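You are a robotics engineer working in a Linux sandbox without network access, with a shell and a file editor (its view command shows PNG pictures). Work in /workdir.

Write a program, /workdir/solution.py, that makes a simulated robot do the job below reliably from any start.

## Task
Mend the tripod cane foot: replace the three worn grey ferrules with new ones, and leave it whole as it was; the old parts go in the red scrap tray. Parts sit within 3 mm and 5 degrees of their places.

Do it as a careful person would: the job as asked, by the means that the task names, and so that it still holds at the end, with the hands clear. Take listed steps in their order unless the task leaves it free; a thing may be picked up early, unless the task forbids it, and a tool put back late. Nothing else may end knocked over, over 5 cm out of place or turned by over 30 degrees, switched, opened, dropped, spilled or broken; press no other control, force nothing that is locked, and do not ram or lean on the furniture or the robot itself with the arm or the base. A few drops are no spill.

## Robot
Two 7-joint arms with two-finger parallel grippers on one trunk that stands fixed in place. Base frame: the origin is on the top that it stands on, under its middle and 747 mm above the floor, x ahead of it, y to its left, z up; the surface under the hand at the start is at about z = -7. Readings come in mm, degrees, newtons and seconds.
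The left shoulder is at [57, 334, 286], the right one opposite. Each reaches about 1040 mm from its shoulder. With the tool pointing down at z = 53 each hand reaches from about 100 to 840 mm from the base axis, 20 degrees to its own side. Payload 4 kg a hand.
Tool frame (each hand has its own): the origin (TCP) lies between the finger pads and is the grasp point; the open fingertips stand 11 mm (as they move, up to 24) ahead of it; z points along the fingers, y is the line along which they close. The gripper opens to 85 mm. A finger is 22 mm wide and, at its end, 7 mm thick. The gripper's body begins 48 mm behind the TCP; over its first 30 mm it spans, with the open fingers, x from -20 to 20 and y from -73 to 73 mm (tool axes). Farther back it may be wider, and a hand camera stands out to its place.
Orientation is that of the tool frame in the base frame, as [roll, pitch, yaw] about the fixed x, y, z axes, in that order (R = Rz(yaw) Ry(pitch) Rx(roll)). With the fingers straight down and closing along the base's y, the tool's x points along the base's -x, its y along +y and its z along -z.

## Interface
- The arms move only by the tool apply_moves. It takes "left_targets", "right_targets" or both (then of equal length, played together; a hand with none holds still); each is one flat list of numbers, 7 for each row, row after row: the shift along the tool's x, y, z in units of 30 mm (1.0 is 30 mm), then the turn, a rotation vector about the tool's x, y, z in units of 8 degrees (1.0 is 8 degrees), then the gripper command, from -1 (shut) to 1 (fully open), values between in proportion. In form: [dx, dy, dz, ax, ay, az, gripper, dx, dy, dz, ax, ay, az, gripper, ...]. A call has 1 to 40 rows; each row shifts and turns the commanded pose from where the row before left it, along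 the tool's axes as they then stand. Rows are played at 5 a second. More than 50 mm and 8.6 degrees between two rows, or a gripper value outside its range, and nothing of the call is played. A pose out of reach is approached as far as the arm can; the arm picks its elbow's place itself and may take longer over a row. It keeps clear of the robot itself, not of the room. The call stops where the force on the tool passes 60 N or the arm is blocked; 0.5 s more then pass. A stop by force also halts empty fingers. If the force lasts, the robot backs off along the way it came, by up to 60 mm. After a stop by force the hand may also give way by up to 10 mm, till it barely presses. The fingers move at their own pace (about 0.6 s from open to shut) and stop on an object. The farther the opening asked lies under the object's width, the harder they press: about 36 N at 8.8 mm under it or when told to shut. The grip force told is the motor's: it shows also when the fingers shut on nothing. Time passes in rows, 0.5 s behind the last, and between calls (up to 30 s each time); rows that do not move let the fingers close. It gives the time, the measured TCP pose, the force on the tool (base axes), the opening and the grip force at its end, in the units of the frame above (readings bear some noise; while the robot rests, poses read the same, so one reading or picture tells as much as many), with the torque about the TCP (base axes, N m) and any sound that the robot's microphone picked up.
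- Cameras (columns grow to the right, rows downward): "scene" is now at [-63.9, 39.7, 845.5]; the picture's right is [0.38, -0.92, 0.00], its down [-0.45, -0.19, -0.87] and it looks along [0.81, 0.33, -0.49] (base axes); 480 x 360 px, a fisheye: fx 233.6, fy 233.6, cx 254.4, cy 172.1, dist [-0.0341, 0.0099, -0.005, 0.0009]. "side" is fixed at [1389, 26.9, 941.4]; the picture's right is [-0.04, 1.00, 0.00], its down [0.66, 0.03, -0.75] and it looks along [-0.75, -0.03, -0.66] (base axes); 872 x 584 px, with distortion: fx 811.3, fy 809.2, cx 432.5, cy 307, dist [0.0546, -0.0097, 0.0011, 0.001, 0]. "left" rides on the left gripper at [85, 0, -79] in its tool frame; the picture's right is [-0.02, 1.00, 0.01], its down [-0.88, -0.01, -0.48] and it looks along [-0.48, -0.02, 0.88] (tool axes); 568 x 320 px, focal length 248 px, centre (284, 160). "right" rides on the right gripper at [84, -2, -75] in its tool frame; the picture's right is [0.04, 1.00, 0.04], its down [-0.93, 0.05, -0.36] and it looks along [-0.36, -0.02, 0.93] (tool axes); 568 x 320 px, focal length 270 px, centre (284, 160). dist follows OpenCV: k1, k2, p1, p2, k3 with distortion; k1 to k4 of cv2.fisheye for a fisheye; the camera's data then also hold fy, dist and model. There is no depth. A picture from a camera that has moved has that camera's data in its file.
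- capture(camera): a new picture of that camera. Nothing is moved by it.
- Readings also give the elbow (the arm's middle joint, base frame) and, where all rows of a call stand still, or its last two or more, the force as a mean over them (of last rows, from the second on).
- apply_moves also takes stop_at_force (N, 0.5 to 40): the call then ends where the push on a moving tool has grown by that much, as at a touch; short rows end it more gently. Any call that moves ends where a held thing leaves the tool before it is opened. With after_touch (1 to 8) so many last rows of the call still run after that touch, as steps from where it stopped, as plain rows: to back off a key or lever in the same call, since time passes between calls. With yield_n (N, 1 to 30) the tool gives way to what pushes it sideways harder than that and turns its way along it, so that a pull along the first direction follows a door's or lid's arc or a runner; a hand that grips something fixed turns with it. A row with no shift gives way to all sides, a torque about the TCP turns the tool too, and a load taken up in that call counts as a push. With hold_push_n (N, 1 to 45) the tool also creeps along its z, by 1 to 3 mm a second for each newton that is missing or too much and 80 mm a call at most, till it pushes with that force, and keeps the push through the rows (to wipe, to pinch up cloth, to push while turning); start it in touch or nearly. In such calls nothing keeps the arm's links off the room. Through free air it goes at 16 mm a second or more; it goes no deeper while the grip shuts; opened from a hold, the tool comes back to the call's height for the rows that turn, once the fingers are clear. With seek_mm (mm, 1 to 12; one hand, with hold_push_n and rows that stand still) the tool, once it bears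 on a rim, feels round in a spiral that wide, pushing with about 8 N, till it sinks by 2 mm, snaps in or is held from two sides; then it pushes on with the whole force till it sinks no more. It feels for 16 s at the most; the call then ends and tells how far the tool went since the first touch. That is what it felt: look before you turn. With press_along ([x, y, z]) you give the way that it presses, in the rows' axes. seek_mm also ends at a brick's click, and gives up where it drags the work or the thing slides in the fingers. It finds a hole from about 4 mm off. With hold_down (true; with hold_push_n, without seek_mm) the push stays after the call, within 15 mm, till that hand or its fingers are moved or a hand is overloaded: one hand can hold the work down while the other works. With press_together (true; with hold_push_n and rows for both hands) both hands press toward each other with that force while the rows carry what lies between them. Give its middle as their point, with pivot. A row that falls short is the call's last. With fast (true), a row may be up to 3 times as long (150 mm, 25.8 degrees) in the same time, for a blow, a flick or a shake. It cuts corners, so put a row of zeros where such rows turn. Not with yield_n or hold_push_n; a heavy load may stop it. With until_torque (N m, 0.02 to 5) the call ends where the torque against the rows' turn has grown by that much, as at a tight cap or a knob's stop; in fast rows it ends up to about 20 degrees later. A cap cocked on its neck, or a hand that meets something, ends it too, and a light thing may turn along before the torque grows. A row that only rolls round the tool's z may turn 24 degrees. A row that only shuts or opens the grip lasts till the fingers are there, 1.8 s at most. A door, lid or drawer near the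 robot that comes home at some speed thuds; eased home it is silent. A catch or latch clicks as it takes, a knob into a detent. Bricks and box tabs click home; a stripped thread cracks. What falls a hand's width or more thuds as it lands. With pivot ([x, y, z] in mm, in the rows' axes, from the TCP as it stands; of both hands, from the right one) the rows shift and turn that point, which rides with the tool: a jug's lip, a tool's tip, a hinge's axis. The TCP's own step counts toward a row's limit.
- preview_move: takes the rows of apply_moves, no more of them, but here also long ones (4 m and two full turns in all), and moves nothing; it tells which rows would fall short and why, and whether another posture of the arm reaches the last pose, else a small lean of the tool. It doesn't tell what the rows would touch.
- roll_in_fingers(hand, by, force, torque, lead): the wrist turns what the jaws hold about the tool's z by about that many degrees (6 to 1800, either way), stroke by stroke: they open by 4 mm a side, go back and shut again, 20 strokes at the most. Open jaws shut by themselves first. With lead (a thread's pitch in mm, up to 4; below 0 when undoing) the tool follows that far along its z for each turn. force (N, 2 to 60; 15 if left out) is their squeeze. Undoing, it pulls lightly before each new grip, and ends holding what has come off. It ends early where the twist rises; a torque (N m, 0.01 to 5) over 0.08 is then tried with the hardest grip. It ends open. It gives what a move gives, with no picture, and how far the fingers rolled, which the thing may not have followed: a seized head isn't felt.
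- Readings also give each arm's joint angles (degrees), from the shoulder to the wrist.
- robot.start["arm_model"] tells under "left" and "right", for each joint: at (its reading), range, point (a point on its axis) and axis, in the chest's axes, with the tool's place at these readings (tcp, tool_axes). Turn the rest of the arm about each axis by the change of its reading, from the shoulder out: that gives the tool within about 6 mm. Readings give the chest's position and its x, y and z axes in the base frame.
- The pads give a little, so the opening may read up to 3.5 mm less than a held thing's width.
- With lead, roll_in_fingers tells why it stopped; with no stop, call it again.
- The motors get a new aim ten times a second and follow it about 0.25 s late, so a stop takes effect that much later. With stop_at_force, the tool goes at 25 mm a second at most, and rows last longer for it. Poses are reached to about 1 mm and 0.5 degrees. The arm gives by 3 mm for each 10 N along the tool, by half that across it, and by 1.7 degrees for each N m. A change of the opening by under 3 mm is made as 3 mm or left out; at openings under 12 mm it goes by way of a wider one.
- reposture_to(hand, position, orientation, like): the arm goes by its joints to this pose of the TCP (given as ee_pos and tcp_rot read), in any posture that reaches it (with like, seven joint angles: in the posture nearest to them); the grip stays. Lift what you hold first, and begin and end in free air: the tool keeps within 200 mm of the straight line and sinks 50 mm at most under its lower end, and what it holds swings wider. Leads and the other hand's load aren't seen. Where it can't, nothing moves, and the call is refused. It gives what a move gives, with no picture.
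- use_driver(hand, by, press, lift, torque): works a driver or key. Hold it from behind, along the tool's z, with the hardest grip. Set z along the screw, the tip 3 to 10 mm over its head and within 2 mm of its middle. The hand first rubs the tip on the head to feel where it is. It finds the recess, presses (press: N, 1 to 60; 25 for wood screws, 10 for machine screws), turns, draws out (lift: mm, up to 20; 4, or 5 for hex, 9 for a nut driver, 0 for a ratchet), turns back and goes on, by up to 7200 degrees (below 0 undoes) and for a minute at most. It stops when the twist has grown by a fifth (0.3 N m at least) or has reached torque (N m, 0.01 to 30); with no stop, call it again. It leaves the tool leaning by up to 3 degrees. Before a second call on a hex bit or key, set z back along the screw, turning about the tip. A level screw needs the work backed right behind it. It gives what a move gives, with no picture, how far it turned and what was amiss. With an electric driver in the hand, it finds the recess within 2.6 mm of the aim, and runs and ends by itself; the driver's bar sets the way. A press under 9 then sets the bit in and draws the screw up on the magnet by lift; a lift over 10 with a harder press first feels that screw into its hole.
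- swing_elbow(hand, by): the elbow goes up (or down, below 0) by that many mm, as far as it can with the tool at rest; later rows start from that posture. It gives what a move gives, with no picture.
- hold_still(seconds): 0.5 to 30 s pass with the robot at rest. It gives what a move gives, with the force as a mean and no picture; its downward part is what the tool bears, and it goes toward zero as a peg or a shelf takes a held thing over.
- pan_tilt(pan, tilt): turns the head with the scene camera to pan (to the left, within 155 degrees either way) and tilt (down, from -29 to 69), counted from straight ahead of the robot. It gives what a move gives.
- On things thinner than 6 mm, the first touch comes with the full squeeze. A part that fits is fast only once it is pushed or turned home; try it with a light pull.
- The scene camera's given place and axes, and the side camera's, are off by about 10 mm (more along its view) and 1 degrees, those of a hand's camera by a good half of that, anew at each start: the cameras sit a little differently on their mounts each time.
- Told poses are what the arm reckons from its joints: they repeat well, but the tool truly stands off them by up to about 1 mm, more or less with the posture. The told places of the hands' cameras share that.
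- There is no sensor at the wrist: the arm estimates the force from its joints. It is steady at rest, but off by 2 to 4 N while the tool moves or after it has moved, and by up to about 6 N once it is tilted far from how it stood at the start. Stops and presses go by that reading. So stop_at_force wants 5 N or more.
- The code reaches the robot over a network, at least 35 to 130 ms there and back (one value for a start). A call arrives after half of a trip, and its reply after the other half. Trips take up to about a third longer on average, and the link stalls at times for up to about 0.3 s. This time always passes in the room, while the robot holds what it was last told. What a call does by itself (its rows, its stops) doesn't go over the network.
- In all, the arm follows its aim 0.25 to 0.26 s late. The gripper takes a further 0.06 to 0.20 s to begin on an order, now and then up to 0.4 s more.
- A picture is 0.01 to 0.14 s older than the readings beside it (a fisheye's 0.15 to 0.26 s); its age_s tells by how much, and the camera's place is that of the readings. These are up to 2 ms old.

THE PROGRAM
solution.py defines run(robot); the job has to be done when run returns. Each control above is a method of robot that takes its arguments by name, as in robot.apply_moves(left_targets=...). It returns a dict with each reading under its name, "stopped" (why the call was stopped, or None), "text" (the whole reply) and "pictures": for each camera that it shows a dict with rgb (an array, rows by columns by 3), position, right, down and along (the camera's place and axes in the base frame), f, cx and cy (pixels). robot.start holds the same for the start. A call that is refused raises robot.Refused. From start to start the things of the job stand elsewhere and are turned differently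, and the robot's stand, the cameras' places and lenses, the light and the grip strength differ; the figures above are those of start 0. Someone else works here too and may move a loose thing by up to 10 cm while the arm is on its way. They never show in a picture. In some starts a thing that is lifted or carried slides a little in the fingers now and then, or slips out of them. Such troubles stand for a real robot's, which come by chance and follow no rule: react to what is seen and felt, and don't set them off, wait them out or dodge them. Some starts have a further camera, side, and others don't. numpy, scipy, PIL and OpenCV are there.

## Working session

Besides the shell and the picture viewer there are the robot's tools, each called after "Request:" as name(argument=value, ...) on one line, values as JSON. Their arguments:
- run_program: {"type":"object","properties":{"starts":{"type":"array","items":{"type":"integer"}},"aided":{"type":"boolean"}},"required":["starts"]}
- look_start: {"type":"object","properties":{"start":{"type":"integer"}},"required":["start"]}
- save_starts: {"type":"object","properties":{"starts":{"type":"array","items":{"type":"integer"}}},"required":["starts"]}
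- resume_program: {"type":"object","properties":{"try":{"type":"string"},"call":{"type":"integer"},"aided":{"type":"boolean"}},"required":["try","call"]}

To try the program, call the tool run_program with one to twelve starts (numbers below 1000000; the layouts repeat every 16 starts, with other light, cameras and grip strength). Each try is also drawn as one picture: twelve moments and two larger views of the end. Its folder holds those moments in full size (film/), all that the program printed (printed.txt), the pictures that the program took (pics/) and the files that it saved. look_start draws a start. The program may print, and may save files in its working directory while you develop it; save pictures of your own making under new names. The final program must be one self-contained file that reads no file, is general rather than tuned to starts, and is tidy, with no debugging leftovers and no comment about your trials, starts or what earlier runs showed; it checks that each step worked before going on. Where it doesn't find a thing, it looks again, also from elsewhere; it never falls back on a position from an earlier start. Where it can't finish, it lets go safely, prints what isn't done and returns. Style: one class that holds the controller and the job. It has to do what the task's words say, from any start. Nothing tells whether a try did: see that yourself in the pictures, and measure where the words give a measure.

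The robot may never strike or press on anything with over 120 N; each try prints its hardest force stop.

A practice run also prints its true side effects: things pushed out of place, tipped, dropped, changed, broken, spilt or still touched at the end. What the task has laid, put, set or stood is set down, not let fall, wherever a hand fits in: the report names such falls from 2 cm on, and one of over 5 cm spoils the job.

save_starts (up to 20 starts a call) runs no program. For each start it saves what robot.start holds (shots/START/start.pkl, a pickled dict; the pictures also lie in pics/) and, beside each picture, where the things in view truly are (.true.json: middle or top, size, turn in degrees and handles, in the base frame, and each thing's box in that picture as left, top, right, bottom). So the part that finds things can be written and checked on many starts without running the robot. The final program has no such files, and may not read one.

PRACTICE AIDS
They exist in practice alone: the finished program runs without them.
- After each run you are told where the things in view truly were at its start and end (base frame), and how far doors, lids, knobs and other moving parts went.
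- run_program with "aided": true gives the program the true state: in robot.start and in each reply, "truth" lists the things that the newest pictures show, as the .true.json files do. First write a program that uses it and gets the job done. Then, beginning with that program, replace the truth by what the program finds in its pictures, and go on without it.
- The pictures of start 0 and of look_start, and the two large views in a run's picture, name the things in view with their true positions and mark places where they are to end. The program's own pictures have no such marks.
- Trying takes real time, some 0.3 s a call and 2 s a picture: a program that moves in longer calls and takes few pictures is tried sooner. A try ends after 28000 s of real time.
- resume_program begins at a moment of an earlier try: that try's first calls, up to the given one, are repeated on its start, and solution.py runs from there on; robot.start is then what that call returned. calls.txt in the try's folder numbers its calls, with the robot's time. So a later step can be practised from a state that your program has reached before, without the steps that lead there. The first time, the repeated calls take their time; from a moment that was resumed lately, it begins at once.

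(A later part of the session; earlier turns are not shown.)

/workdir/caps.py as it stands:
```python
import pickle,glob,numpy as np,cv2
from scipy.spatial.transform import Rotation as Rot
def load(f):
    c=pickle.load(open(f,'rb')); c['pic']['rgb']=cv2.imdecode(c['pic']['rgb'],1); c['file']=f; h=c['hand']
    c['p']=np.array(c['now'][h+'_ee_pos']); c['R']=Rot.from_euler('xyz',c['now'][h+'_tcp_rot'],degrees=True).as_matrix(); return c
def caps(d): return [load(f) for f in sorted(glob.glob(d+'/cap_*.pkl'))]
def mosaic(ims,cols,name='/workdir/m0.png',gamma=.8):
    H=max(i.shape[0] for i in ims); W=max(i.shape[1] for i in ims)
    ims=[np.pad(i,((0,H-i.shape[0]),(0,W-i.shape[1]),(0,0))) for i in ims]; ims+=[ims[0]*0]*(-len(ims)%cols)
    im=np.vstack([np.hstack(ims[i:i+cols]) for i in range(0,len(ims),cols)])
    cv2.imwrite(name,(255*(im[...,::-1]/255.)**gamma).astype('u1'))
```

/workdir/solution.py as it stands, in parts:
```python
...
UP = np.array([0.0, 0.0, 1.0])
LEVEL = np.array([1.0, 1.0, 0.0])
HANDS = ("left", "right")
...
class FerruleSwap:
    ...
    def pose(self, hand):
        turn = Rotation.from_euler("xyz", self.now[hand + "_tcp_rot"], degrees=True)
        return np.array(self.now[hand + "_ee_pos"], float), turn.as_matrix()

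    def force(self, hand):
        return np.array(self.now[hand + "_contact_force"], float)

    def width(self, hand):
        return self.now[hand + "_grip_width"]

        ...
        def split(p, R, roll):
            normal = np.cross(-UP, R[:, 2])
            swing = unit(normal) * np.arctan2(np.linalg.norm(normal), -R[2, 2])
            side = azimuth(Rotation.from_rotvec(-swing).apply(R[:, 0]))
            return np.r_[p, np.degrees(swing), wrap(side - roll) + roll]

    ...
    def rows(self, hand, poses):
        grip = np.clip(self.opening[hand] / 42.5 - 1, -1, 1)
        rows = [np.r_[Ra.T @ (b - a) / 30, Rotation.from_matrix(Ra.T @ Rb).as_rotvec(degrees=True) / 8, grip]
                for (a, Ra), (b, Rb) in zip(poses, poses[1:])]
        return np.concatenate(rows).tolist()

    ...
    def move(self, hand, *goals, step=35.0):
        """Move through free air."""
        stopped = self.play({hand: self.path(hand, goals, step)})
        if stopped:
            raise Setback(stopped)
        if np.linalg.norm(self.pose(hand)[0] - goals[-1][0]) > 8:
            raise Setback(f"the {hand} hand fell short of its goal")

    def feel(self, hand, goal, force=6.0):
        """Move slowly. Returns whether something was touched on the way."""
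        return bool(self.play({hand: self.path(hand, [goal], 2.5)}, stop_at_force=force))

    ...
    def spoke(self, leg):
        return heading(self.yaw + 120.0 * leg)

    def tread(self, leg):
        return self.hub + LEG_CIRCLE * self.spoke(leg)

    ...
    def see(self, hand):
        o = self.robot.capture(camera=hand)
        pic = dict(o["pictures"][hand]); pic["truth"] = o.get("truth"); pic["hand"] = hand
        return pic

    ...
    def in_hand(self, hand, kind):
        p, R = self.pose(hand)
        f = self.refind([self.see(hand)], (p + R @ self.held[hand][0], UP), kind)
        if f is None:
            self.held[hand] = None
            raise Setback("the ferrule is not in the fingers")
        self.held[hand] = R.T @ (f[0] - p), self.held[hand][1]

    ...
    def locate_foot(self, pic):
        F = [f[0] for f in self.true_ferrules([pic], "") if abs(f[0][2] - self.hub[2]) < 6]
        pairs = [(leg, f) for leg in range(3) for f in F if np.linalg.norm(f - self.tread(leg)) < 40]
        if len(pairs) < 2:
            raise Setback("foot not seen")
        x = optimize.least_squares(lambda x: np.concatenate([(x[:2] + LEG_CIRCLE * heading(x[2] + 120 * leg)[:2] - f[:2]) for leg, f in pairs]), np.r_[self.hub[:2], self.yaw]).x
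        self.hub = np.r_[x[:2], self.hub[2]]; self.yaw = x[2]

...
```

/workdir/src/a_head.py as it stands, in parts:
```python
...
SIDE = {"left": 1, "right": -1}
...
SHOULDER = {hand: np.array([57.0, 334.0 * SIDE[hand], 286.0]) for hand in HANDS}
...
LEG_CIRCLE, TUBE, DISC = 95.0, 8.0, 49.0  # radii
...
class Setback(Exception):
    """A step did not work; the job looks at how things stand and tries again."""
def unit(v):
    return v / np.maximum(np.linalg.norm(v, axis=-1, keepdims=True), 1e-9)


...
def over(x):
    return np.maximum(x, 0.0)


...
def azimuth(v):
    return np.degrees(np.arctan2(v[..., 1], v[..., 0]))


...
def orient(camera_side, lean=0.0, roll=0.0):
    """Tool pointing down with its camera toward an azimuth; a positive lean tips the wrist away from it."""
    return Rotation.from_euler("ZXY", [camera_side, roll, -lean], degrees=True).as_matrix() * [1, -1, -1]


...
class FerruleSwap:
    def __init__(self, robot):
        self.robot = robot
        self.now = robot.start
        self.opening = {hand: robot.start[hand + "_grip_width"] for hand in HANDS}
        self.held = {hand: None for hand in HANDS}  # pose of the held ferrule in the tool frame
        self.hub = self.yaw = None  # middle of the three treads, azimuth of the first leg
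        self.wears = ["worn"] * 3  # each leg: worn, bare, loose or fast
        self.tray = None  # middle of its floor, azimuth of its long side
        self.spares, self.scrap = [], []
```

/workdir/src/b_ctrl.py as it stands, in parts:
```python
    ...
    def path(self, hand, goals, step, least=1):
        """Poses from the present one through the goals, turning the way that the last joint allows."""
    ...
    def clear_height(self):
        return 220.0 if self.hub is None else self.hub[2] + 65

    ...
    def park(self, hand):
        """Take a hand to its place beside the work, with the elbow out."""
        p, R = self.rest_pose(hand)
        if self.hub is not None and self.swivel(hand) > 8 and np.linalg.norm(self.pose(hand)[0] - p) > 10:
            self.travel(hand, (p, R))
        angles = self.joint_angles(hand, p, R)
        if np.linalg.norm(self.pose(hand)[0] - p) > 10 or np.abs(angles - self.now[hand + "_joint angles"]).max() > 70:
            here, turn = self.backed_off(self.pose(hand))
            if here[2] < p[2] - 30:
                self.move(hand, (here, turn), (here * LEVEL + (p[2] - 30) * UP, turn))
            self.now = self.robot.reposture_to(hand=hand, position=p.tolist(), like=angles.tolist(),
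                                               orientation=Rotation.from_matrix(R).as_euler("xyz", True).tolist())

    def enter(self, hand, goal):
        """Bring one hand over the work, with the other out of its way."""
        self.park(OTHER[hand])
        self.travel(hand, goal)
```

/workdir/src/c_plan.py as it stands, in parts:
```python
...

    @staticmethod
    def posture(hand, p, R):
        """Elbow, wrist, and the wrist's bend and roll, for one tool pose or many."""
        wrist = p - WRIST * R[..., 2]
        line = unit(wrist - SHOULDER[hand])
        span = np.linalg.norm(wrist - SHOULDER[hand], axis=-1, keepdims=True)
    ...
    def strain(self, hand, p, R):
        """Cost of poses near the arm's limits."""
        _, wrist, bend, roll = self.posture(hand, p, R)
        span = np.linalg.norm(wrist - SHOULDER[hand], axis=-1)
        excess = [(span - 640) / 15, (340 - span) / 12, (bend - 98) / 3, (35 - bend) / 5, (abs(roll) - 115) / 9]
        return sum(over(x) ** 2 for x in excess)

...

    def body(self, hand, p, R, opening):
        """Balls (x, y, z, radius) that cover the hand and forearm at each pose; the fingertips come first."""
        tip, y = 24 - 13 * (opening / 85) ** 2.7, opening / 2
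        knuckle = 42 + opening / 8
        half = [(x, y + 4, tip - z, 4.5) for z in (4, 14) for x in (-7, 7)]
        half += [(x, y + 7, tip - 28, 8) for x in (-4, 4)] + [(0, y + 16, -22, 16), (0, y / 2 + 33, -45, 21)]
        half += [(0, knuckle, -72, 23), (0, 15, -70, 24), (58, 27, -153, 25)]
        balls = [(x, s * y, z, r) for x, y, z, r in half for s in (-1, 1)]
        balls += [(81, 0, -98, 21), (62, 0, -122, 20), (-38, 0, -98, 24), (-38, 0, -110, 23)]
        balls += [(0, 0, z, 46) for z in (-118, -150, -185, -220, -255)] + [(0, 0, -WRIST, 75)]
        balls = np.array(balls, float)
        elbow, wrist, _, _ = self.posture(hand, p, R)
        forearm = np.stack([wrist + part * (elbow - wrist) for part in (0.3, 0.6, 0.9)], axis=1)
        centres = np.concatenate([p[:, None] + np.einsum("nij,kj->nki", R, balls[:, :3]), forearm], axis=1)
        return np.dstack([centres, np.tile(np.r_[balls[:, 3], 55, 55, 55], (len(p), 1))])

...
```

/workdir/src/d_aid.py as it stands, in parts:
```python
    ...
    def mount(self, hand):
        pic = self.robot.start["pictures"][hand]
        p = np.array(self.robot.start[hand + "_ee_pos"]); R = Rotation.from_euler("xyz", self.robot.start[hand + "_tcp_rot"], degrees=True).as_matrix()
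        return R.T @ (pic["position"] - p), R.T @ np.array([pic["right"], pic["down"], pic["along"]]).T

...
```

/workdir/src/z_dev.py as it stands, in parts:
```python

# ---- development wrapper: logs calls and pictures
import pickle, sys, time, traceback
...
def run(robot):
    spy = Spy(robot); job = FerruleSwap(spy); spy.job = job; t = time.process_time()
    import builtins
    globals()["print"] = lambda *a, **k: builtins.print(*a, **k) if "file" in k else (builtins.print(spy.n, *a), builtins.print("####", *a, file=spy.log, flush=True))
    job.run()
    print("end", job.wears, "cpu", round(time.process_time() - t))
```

View /workdir/m0.png

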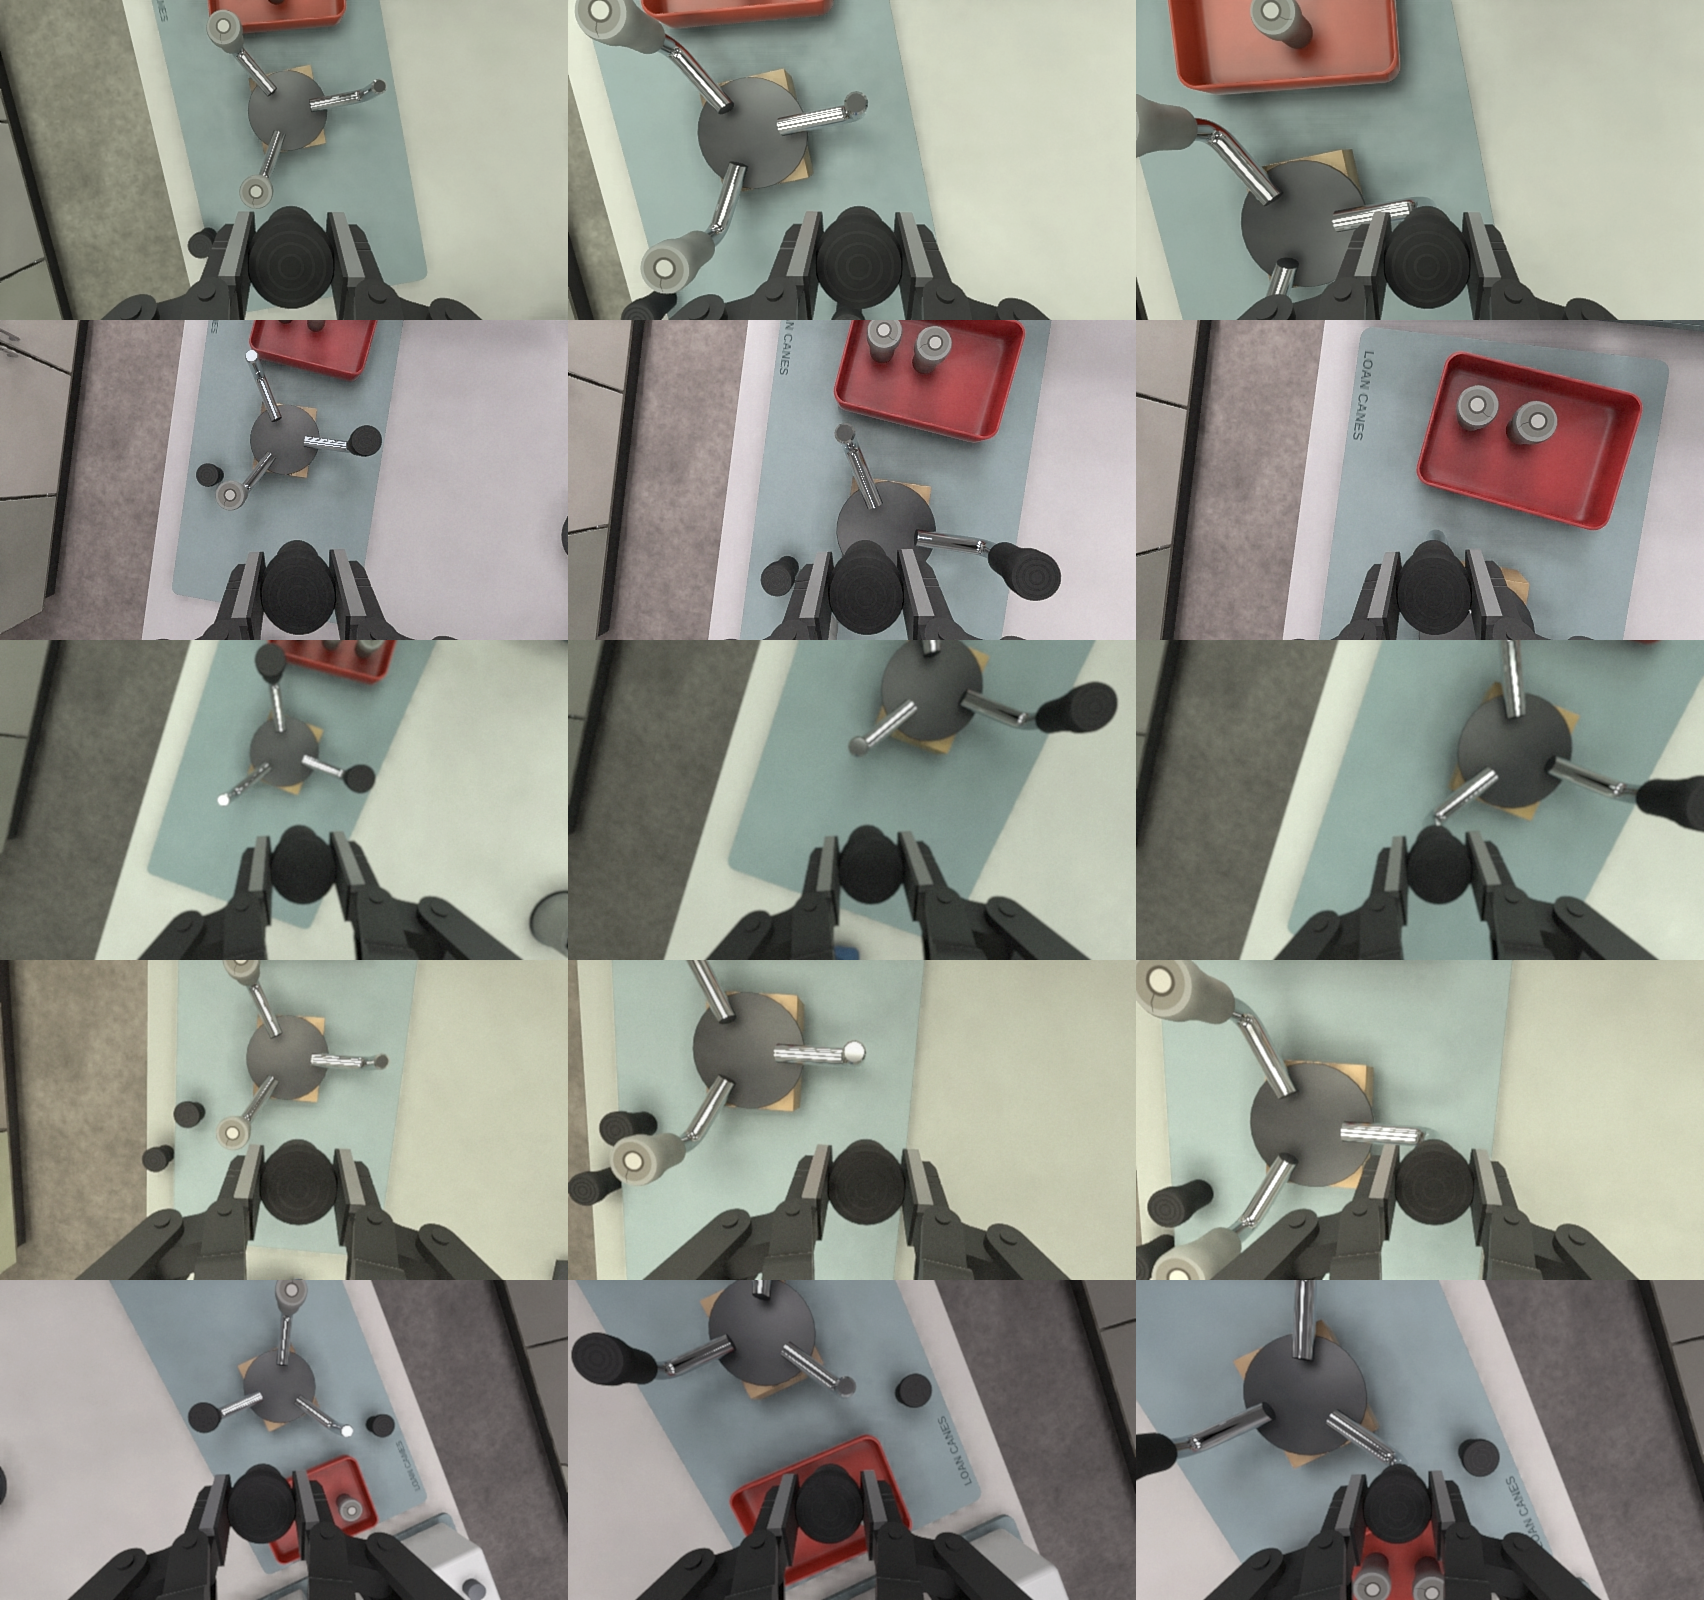

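```bash
cd /workdir/src; grep -n "slide_on" ../runs/015_start1603/log.txt | sed -n '14,22p' | cut -c1-150; sed -n '95,97p' ../runs/015_start1603/calls.txt | cut -c1-100
cat > mkres.py <<'E'
# mkres.py capfile experiment.py parts... : builds solution.py that restores the state of a capture and runs exp(job)
import sys,pickle,base64
c=pickle.load(open(sys.argv[1],'rb')); st={k:v for k,v in c['state'].items() if k not in ('views',)}
src=''.join(open(f).read() for f in sys.argv[3:])+open('z_dev.py').read().replace("    job.run()","    vars(job).update(pickle.loads(__import__('base64').b64decode(STATE))); spy.n = %d; exp(job)"%(c['n']-1))
open('../solution.py','w').write(src+'\nSTATE=%r\n'%base64.b64encode(pickle.dumps(st))+open(sys.argv[2]).read())
E
cat > x1.py <<'E'
def exp(j):
    hand=[h for h in HANDS if j.held[h] is not None][0]; R=j.pose(hand)[1]; e=j.spoke(0); t=np.cross(UP,e)
    def tr(): return [(x['name'][0],x['centre'],x['tilt']) for x in j.see(hand)['truth'] if 'ferrule' in x['name'] and x['centre'][2]>60]
    for d in (2*e,-2.5*e,3*t,3.5*e,-5*e,7*t):
        j.in_hand(hand,'new'); j.locate_foot(j.see(hand))
        at=lambda h:(j.tread(0)+d+h*UP-R@j.held[hand][0],R)
        j.move(hand,at(33)); j.move(hand,at(30))
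        s=j.feel(hand,at(14)); print(d.round(1),s,'err',(j.pose(hand)[0]-at(14)[0]).round(1),'F',j.force(hand),j.width(hand),tr())
        if s:
            o=j.robot.apply_moves(**{hand+'_targets':j.rows(hand,[j.pose(hand)]*3)},hold_push_n=8,seek_mm=6); j.now=o
            print('   seek','err',(j.pose(hand)[0]-at(14)[0]).round(1),j.force(hand),[l for l in o['text'].split('\n') if not l.startswith(('left_','right_','clock','chest','head '))],tr())
        j.move(hand,(j.pose(hand)[0]*LEVEL+at(36)[0][2]*UP,R),step=8)
E
ls ../runs/015_start1603/cap_09*
```

```text
92:92 t150 slide_on/travel/move r p 457.4 -69.4 187.1 r 180 -20 90 F 1 -2 0 w 31.5 4 q -22 52 -80 101 46 57 22 de 28  
93:93 slide_on/see right [('n', 457, -67, 168, 1), ('w', 618, -55, 97, 0), ('w', 589, 107, 97, 0)]
94:94 t152 slide_on/move r p 463.2 0.0 150.1 r 180 -20 90 F -0 -3 2 w 33.4 12  
95:95 slide_on/in_hand/see right [('n', 463, 2, 131, 1), ('w', 618, -55, 97, 0), ('w', 589, 107, 97, 0)]
96:96 t153 slide_on/move r p 463.0 -1.0 150.3 r 180 -20 90 F 0 -2 1 w 33.8 23  
97:97 slide_on/in_hand/see right [('n', 463, 1, 131, 1), ('w', 618, -55, 97, 0), ('w', 589, 107, 97, 0)]
98:98 t154 slide_on/move r p 463.1 -1.3 145.8 r -180 -20 90 F 1 -2 1 w 33.8 23  
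99:99 t155 slide_on/feel r p 464.4 -1.0 139.1 r 180 -20 90 F 1 -2 2 w 33.8 23  
100:100 t156 slide_on/feel r p 463.2 -1.2 130.0 r 180 -20 90 F 2 -2 3 w 33.8 24  
95 151.8 s capture
96 153.1 s apply_moves
97 153.2 s capture
../runs/015_start1603/cap_091.pkl
../runs/015_start1603/cap_093.pkl
../runs/015_start1603/cap_095.pkl
../runs/015_start1603/cap_097.pkl
```

```bash
cd /workdir/src; python mkres.py ../runs/015_start1603/cap_097.pkl x1.py a_head.py b_ctrl.py c_plan.py d_aid.py e_job.py
```

```text
(no output)
```

Request:
resume_program(try="015_start1603", call=96, aided=true)

```text
start 1603: the program ran to its end; ended at 229 s after 52 calls; force stops 0; side effects: qc new2 is still touched; picture: runs/016_start1603/film.png
truly, at the start (base frame, mm): new black ferrule middle [678.0, 20.0, 27.0], turned -23.0 degrees; new black ferrule middle [686.0, 138.0, 27.0], turned 102.0 degrees; new black ferrule middle [444.0, 110.0, 27.0], turned 158.0 degrees; worn grey ferrule middle [617.0, -55.0, 97.0], turned 100.0 degrees; worn grey ferrule middle [588.0, 107.0, 97.0], turned 100.0 degrees; worn grey ferrule middle [463.0, 0.0, 97.0], turned 100.0 degrees; scrap top [590.0, -166.0, 13.0], turned -83.0 degrees; muscle stimulator middle [401.0, -382.0, 57.0], turned 10.0 degrees; red scrap tray middle [590.0, -166.0, 24.0], turned -83.0 degrees; tripod cane foot middle [533.0, 13.0, 58.0], turned 100.0 degrees; suction unit middle [656.0, -335.0, 57.0], turned 10.0 degrees; cane repair board middle [556.0, 17.0, 19.0], turned 100.0 degrees; blue shorts middle [468.0, 448.0, 32.0], its own corners (two of the hem, then the upper outer ends) [[520.0, 449.0, 0.0], [492.0, 565.0, 0.0], [383.0, 558.0, 4.0], [385.0, 407.0, 2.0]], the middle of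 its top edge [436.0, 522.0, 0.0], 19% lying open
truly, at the end (base frame, mm): new black ferrule middle [678.0, 20.0, 27.0], turned -23.0 degrees; new black ferrule middle [686.0, 138.0, 27.0], turned 102.0 degrees; new black ferrule middle [459.0, 18.0, 132.0], turned 158.0 degrees; worn grey ferrule middle [603.0, -65.0, 97.0], turned 90.0 degrees; worn grey ferrule middle [603.0, 99.0, 97.0], turned 90.0 degrees; worn grey ferrule middle [589.0, -152.0, 31.0], turned 161.0 degrees; scrap top [590.0, -166.0, 13.0], turned -83.0 degrees; tripod cane foot middle [532.0, 17.0, 58.0], turned 90.0 degrees; cane repair board middle [557.0, 18.0, 19.0], turned 100.0 degrees; blue shorts middle [468.0, 448.0, 32.0], its own corners (two of the hem, then the upper outer ends) [[520.0, 449.0, 0.0], [492.0, 565.0, 0.0], [383.0, 558.0, 4.0], [385.0, 407.0, 2.0]], the middle of its top edge [436.0, 522.0, 0.0], 19% lying open; red scrap tray middle [590.0, -166.0, 24.0], turned -83.0 degrees; muscle stimulator middle [401.0, -382.0, 57.0], turned 10.0 degrees; suction unit middle [656.0, -335.0, 57.0], turned 10.0 degrees
t tool went since the first touch: [-1.7, 6.2, -20.7]', 'stopped in row 2 (right hand): it sank and bears again, or is held from two sides; the commanded pose is now the measured one'] [('n', [461.0, 7.0, 99.0], 1), ('w', [612.0, -58.0, 97.0], 0), ('w', [593.0, 105.0, 97.0], 0)]
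118 [ 0.5 -3.   0. ] True err [0.  1.1 8.6] F [ 0.6 -2.1  1.2] 33.8 [('n', [462.0, 5.0, 119.0], 1), ('w', [613.0, -57.0, 97.0], 0), ('w', [591.0, 106.0, 97.0], 0)]
120    seek err [ -5.9   6.5 -16.2] [-1.8 -2.7  8.5] ["right joints allow a turn about the tool's z of: [280.0, -170.0]", 'the right tool went since the first touch: [-5.6, -1.1, -4.2]'] [('n', [457.0, 10.0, 95.0], 2), ('w', [604.0, -61.0, 103.0], 4), ('w', [591.0, 103.0, 104.0], 4)]
127 [-3.4 -0.6 -0. ] True err [-0.6  0.1 12.3] F [-0.7 -1.5  3.4] 33.8 [('n', [457.0, 7.0, 123.0], 1), ('w', [611.0, -59.0, 97.0], 0), ('w', [594.0, 105.0, 97.0], 0)]
129    seek err [  2.4   8.9 -12.2] [-0.1 -1.4  5. ] ["right joints allow a turn about the tool's z of: [280.0, -170.0]", 'the right tool went since the first touch: [2.7, 8.3, -24.5]', 'stopped in row 2 (right hand): it sank and bears again, or is held from two sides; the commanded pose is now the measured one'] [('n', [460.0, 16.0, 99.0], 2), ('w', [605.0, -62.0, 97.0], 0), ('w', [600.0, 101.0, 97.0], 0)]
136 [4.9 0.9 0. ] True err [-0.2  0.2 12.1] F [-0.4 -2.2  3.1] 33.8 [('n', [465.0, 16.0, 123.0], 0), ('w', [605.0, -63.0, 97.0], 0), ('w', [600.0, 101.0, 97.0], 0)]
138    seek err [-2.3  2.2  7.7] [ 0.  -1.7  4.2] ["right joints allow a turn about the tool's z of: [270.0, -170.0]", 'the right tool went since the first touch: [-2.3, 1.5, -4.2]', 'stopped in row 2 (right hand): it sank and bears again, or is held from two sides; the commanded pose is now the measured one'] [('n', [462.0, 18.0, 119.0], 3), ('w', [600.0, -64.0, 102.0], 4), ('w', [597.0, 100.0, 104.0], 4)]
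145 [ 1.2 -6.9  0. ] True err [ 0.  -0.5 12.3] F [ 0.4 -2.3  1.1] 33.8 [('n', [462.0, 8.0, 123.0], 0), ('w', [604.0, -64.0, 97.0], 0), ('w', [601.0, 100.0, 97.0], 0)]
147    seek err [ -3.2   7.9 -13.1] [ 1.2 -1.3  5.6] ["right joints allow a turn about the tool's z of: [280.0, -170.0]", 'the right tool went since the first touch: [-3.4, 8.1, -25.6]', 'stopped in row 2 (right hand): it sank and bears again, or is held from two sides; the commanded pose is now the measured one'] [('n', [459.0, 17.0, 98.0], 3), ('w', [601.0, -65.0, 99.0], 1), ('w', [602.0, 99.0, 99.0], 1)]
148 end ['bare', 'worn', 'worn'] cpu 1
```

```bash
cd /workdir; head -3 runs/016*/printed.txt | cut -c1-250
```

```text
102 [-2.  -0.4 -0. ] False err [ 1.7 -0.1  0.2] F [ 1.5 -1.6  4.3] 33.8 [('n', [463.0, 1.0, 111.0], 1), ('w', [618.0, -55.0, 97.0], 0), ('w', [589.0, 106.0, 97.0], 0)]
109 [2.5 0.4 0. ] True err [-0.5 -0.1  9. ] F [-0.1 -1.4  0. ] 33.8 [('n', [463.0, 1.0, 120.0], 1), ('w', [616.0, -56.0, 97.0], 0), ('w', [588.0, 106.0, 97.0], 0)]
111    seek err [ -2.6   6.3 -11.9] [ 1.3 -2.3  3.2] ["right joints allow a turn about the tool's z of: [280.0, -170.0]", 'the right tool went since the first touch: [-1.7, 6.2, -20.7]', 'stopped in row 2 (right hand): it sank and bears again, or is 
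```

```bash
cd /workdir/src; cat > d_see.py <<'E'
    # ------------------------------------------------------------------ seeing

    @staticmethod
    def told_camera(picture):
        return np.array(picture["position"], float), np.array([picture[k] for k in ("right", "down", "along")]).T

    def camera(self, view):
        """Place and axes of a picture's camera, corrected for how it really sits on its bracket."""
        place, axes = self.told_camera(view)
        error = self.mount_error[view["hand"]]
        return place + axes @ error[:3], axes @ Rotation.from_rotvec(error[3:], degrees=True).as_matrix()

    def project(self, view, points):
        place, axes = self.camera(view)
        q = (points - place) @ axes
        return q[..., :2] / np.maximum(q[..., 2:], 1.0) * view["f"] + [view["cx"], view["cy"]]

    def sample(self, view, points):
        """The colours seen toward a 2-D array of points, and which of them are in plain view."""
        at = self.project(view, points).astype(np.float32)
        return cv2.remap(view["rgb"], at, None, cv2.INTER_LINEAR), cv2.remap(view["free"], at, None, 0) > 0

    @staticmethod
    def grid(middle, reach, pitch):
        x, y = np.meshgrid(*[np.arange(-reach, reach + pitch / 2, pitch)] * 2, indexing="ij")
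        return middle + np.dstack([x, y, 0 * x])

    def see(self, hand):
        """A picture from a hand's camera, with a mask of what its fingers leave free."""
        view = dict(self.robot.capture(camera=hand)["pictures"][hand], hand=hand)
        view["rgb"] = cv2.GaussianBlur(np.asarray(view["rgb"], np.float32), (0, 0), 0.6)
        view["free"] = np.pad(np.ones(np.subtract(view["rgb"].shape[:2], 4), np.uint8), 2)
        p, R = self.pose(hand)
        y, tip = self.width(hand) / 2, self.fingertip(self.width(hand)) + 2
        for side, part in itertools.product((-1, 1), ([(y - 1, tip), (y + 10, tip), (y - 1, -20), (y + 19, -15)],
                                                      [(y - 1, -18), (y + 32, -14), (78, -58), (8, -58)])):
            corners = np.array([(x, side * b, z) for b, z in part for x in ((-12, 12) if z > 0 else (-19, 19))])
            cv2.fillConvexPoly(view["free"], cv2.convexHull(self.project(view, p + corners @ R.T).astype(np.int32)), 0)
        return view

    def view_pose(self, hand, point, distance, R):
        """The tool pose that shows a point in the middle of the picture's free part."""
        place, axes = self.mount[hand]
        ahead = unit(unit(24 * UP - place) + unit(axes @ [0, -0.6, 1]))
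        return point - R @ (place + distance * ahead), R

    def look(self, hand, point, distance, turn=0.0, lean=20.0):
        """Take a picture of a point, with the tool as near to that turn and lean as the arm likes."""
        side = azimuth(point - SHOULDER[hand]) - 15 * SIDE[hand] + turn
        choices = []
        for aside, more in itertools.product(range(-45, 46, 15), range(-20, 31, 5)):
            p, R = self.view_pose(hand, point, distance, orient(side + aside, lean + more))
            p += over(self.clear_height() - p[2]) * UP
            choices.append((self.strain(hand, p, R) + abs(aside) / 5 + abs(more) / 2, (p, R)))
        self.enter(hand, min(choices, key=lambda choice: choice[0])[1])
        return self.see(hand)

    def spots(self, view, middle, reach, pitch):
        """Where the light, dark-rimmed spot of a worn tread shows at the height of `middle`, best first."""
        ground = self.grid(middle, reach, pitch)
        colours, free = self.sample(view, ground)
        radius = np.linalg.norm(self.grid(0, 9, pitch), axis=2)
        pattern = np.interp(radius, [4.4, 5.1, 6.0, 6.7], [1, -0.6, -0.6, 0]).astype(np.float32)
        pattern = cv2.GaussianBlur(pattern, (0, 0), 0.9 * np.linalg.norm(view["position"] - middle) / view["f"] / pitch)
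        match = np.pad(cv2.matchTemplate(colours.mean(axis=2), pattern, cv2.TM_CCOEFF_NORMED), len(pattern) // 2)
        free = ndimage.minimum_filter(free, len(pattern) * 3 // 4)
        found = []
        for i, j in np.argwhere((match == ndimage.maximum_filter(match, len(pattern))) & (match > 0.68) & free):
            lines = match[i - 1:i + 2, j], match[i, j - 1:j + 2]
            finer = [(c - a) / max(4 * b - 2 * a - 2 * c, 1e-6) for a, b, c in lines]
            found.append((match[i, j], ground[i, j] + pitch * np.r_[finer, 0]))
        return [spot for _, spot in sorted(found, key=lambda pair: -pair[0])[:15]]

    def three_spots(self, view, middle, reach):
        """The three worn treads of the foot, in counter-clockwise order from the one nearest the robot."""
        for trio in itertools.combinations(self.spots(view, middle, reach, 1.0), 3):
            sides = np.linalg.norm(trio - np.roll(trio, 1, axis=0), axis=1) / (LEG_CIRCLE * 3 ** 0.5)
            if abs(sides.mean() - 1) < 0.14 and np.ptp(sides) < 0.05:
                trio = sorted(trio, key=lambda spot: azimuth(spot - np.mean(trio, axis=0)))
                return np.roll(trio, -np.argmin([spot[0] for spot in trio]), axis=0)
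        return None

    def calibrate(self, views):
        """Find the foot and the cameras' true seats together, from the worn spots in many pictures."""
        marks = []
        for view in views:
            found = {leg: self.spots(view, self.tread(leg), 36, 0.5) for leg in range(3)}
            legs = [leg for leg in found if found[leg]]
            if len(legs) > 1:
                marks.append((view, legs, self.project(view, np.array([found[leg][0] for leg in legs]))))
        if any(sum(view["hand"] == hand for view, _, _ in marks) < 3 for hand in HANDS):
            raise Setback("the worn ferrules were not seen from enough sides")

        def misfit(x):
            self.hub, self.yaw = x[:3], x[3]
            self.mount_error = {"left": x[4:10], "right": x[10:16]}
            off = [x[4:16] / np.tile(np.repeat([5.0, 0.7], 3), 2), x[16:] / 0.4]
            for (view, legs, pixels), sway in zip(marks, x[16:].reshape(-1, 3)):
                off.append((self.project(view, sway + [self.tread(leg) for leg in legs]) - pixels).ravel() / 0.2)
            return np.concatenate(off)

        first = np.r_[self.hub, self.yaw, np.zeros(12 + 3 * len(marks))]
        off = misfit(optimize.least_squares(misfit, first, loss="soft_l1", f_scale=2.0).x)
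        if np.median(abs(off)) > 2:
            raise Setback("the pictures of the foot do not agree")
        return off, marks

E
python - <<'E'
s=open('a_head.py').read()
s=s.replace('''        self.spares, self.scrap = [], []
''','''        self.spares, self.scrap = [], []
        self.mount, self.mount_error = {}, {hand: np.zeros(6) for hand in HANDS}
        for hand in HANDS:
            (p, R), (place, axes) = self.pose(hand), self.told_camera(robot.start["pictures"][hand])
            self.mount[hand] = R.T @ (place - p), R.T @ axes
''')
open('a_head.py','w').write(s)
s=open('c_plan.py').read()
s=s.replace('''    def body(self''','''    @staticmethod
    def fingertip(opening):
        return 24 - 13 * (max(opening, 0) / 85) ** 2.7

    def body(self''').replace("tip, y = 24 - 13 * (opening / 85) ** 2.7, opening / 2","tip, y = self.fingertip(opening), opening / 2")
open('c_plan.py','w').write(s)
E
cat > off.py <<'E'
# offline harness on recorded captures
import sys,time,pickle,glob,os; sys.path.insert(0,'/workdir')
exec(''.join(open('/workdir/src/'+f).read() for f in('a_head.py','b_ctrl.py','c_plan.py','d_see.py')))
from caps import caps,mosaic
np.set_printoptions(suppress=True,linewidth=200,precision=2)
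class Fake: start=pickle.load(open('/workdir/shots/14/start.pkl','rb'))
def view(j,c):
    j.now=c['now']; j.robot.capture=lambda camera:{'pictures':{camera:c['pic']}}; j.held=dict(c['state']['held']); return j.see(c['hand'])
def true(c,kind=''): return [t for t in c['truth'] if 'ferrule' in t['name'] and t['name'].startswith(kind)]
def calibrated(d,verbose=False):
    C=caps(d); j=FerruleSwap(Fake()); V=[view(j,c) for c in C if c['where'].startswith('survey')]
    if os.path.exists(d+'/cal.pkl') and not verbose:
        j.hub,j.yaw,j.mount_error=pickle.load(open(d+'/cal.pkl','rb')); return j,C,V
    T=[j.three_spots(v,np.array([520.,0,112]),300) for v in V[:2]]; t=[t for t in T if t is not None][0]
    j.hub=t.mean(0); j.yaw=azimuth(t[0]-j.hub); r=j.calibrate(V)
    pickle.dump((j.hub,j.yaw,j.mount_error),open(d+'/cal.pkl','wb'))
    if verbose:
        off,marks=r; W=np.array([t['centre'] for t in true(C[3],'worn')]); n=12+3*len(marks)
        print(d[-9:],[t is not None for t in T],''.join(str(len(m[1])) for m in marks),'err',j.hub-W.mean(0)-18.7*UP,'sway %.2f px %.2f'%(off[12:n].std()*.4,off[n:].std()*.2),*j.mount_error.values())
    return j,C,V
RUNS=[d for d in sorted(glob.glob('/workdir/runs/01[345]*')) if len(glob.glob(d+'/cap*'))>20]
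E
python - <<'E'
from off import *
t=time.time()
for d in RUNS: calibrated(d,True)
print(time.time()-t)
E
```

```text
Traceback (most recent call last):
  File "<stdin>", line 3, in <module>
  File "/workdir/src/off.py", line 14, in calibrated
    T=[j.three_spots(v,np.array([520.,0,112]),300) for v in V[:2]]; t=[t for t in T if t is not None][0]
                                                                      ~~~~~~~~~~~~~~~~~~~~~~~~~~~~~~~^^^
IndexError: list index out of range
```

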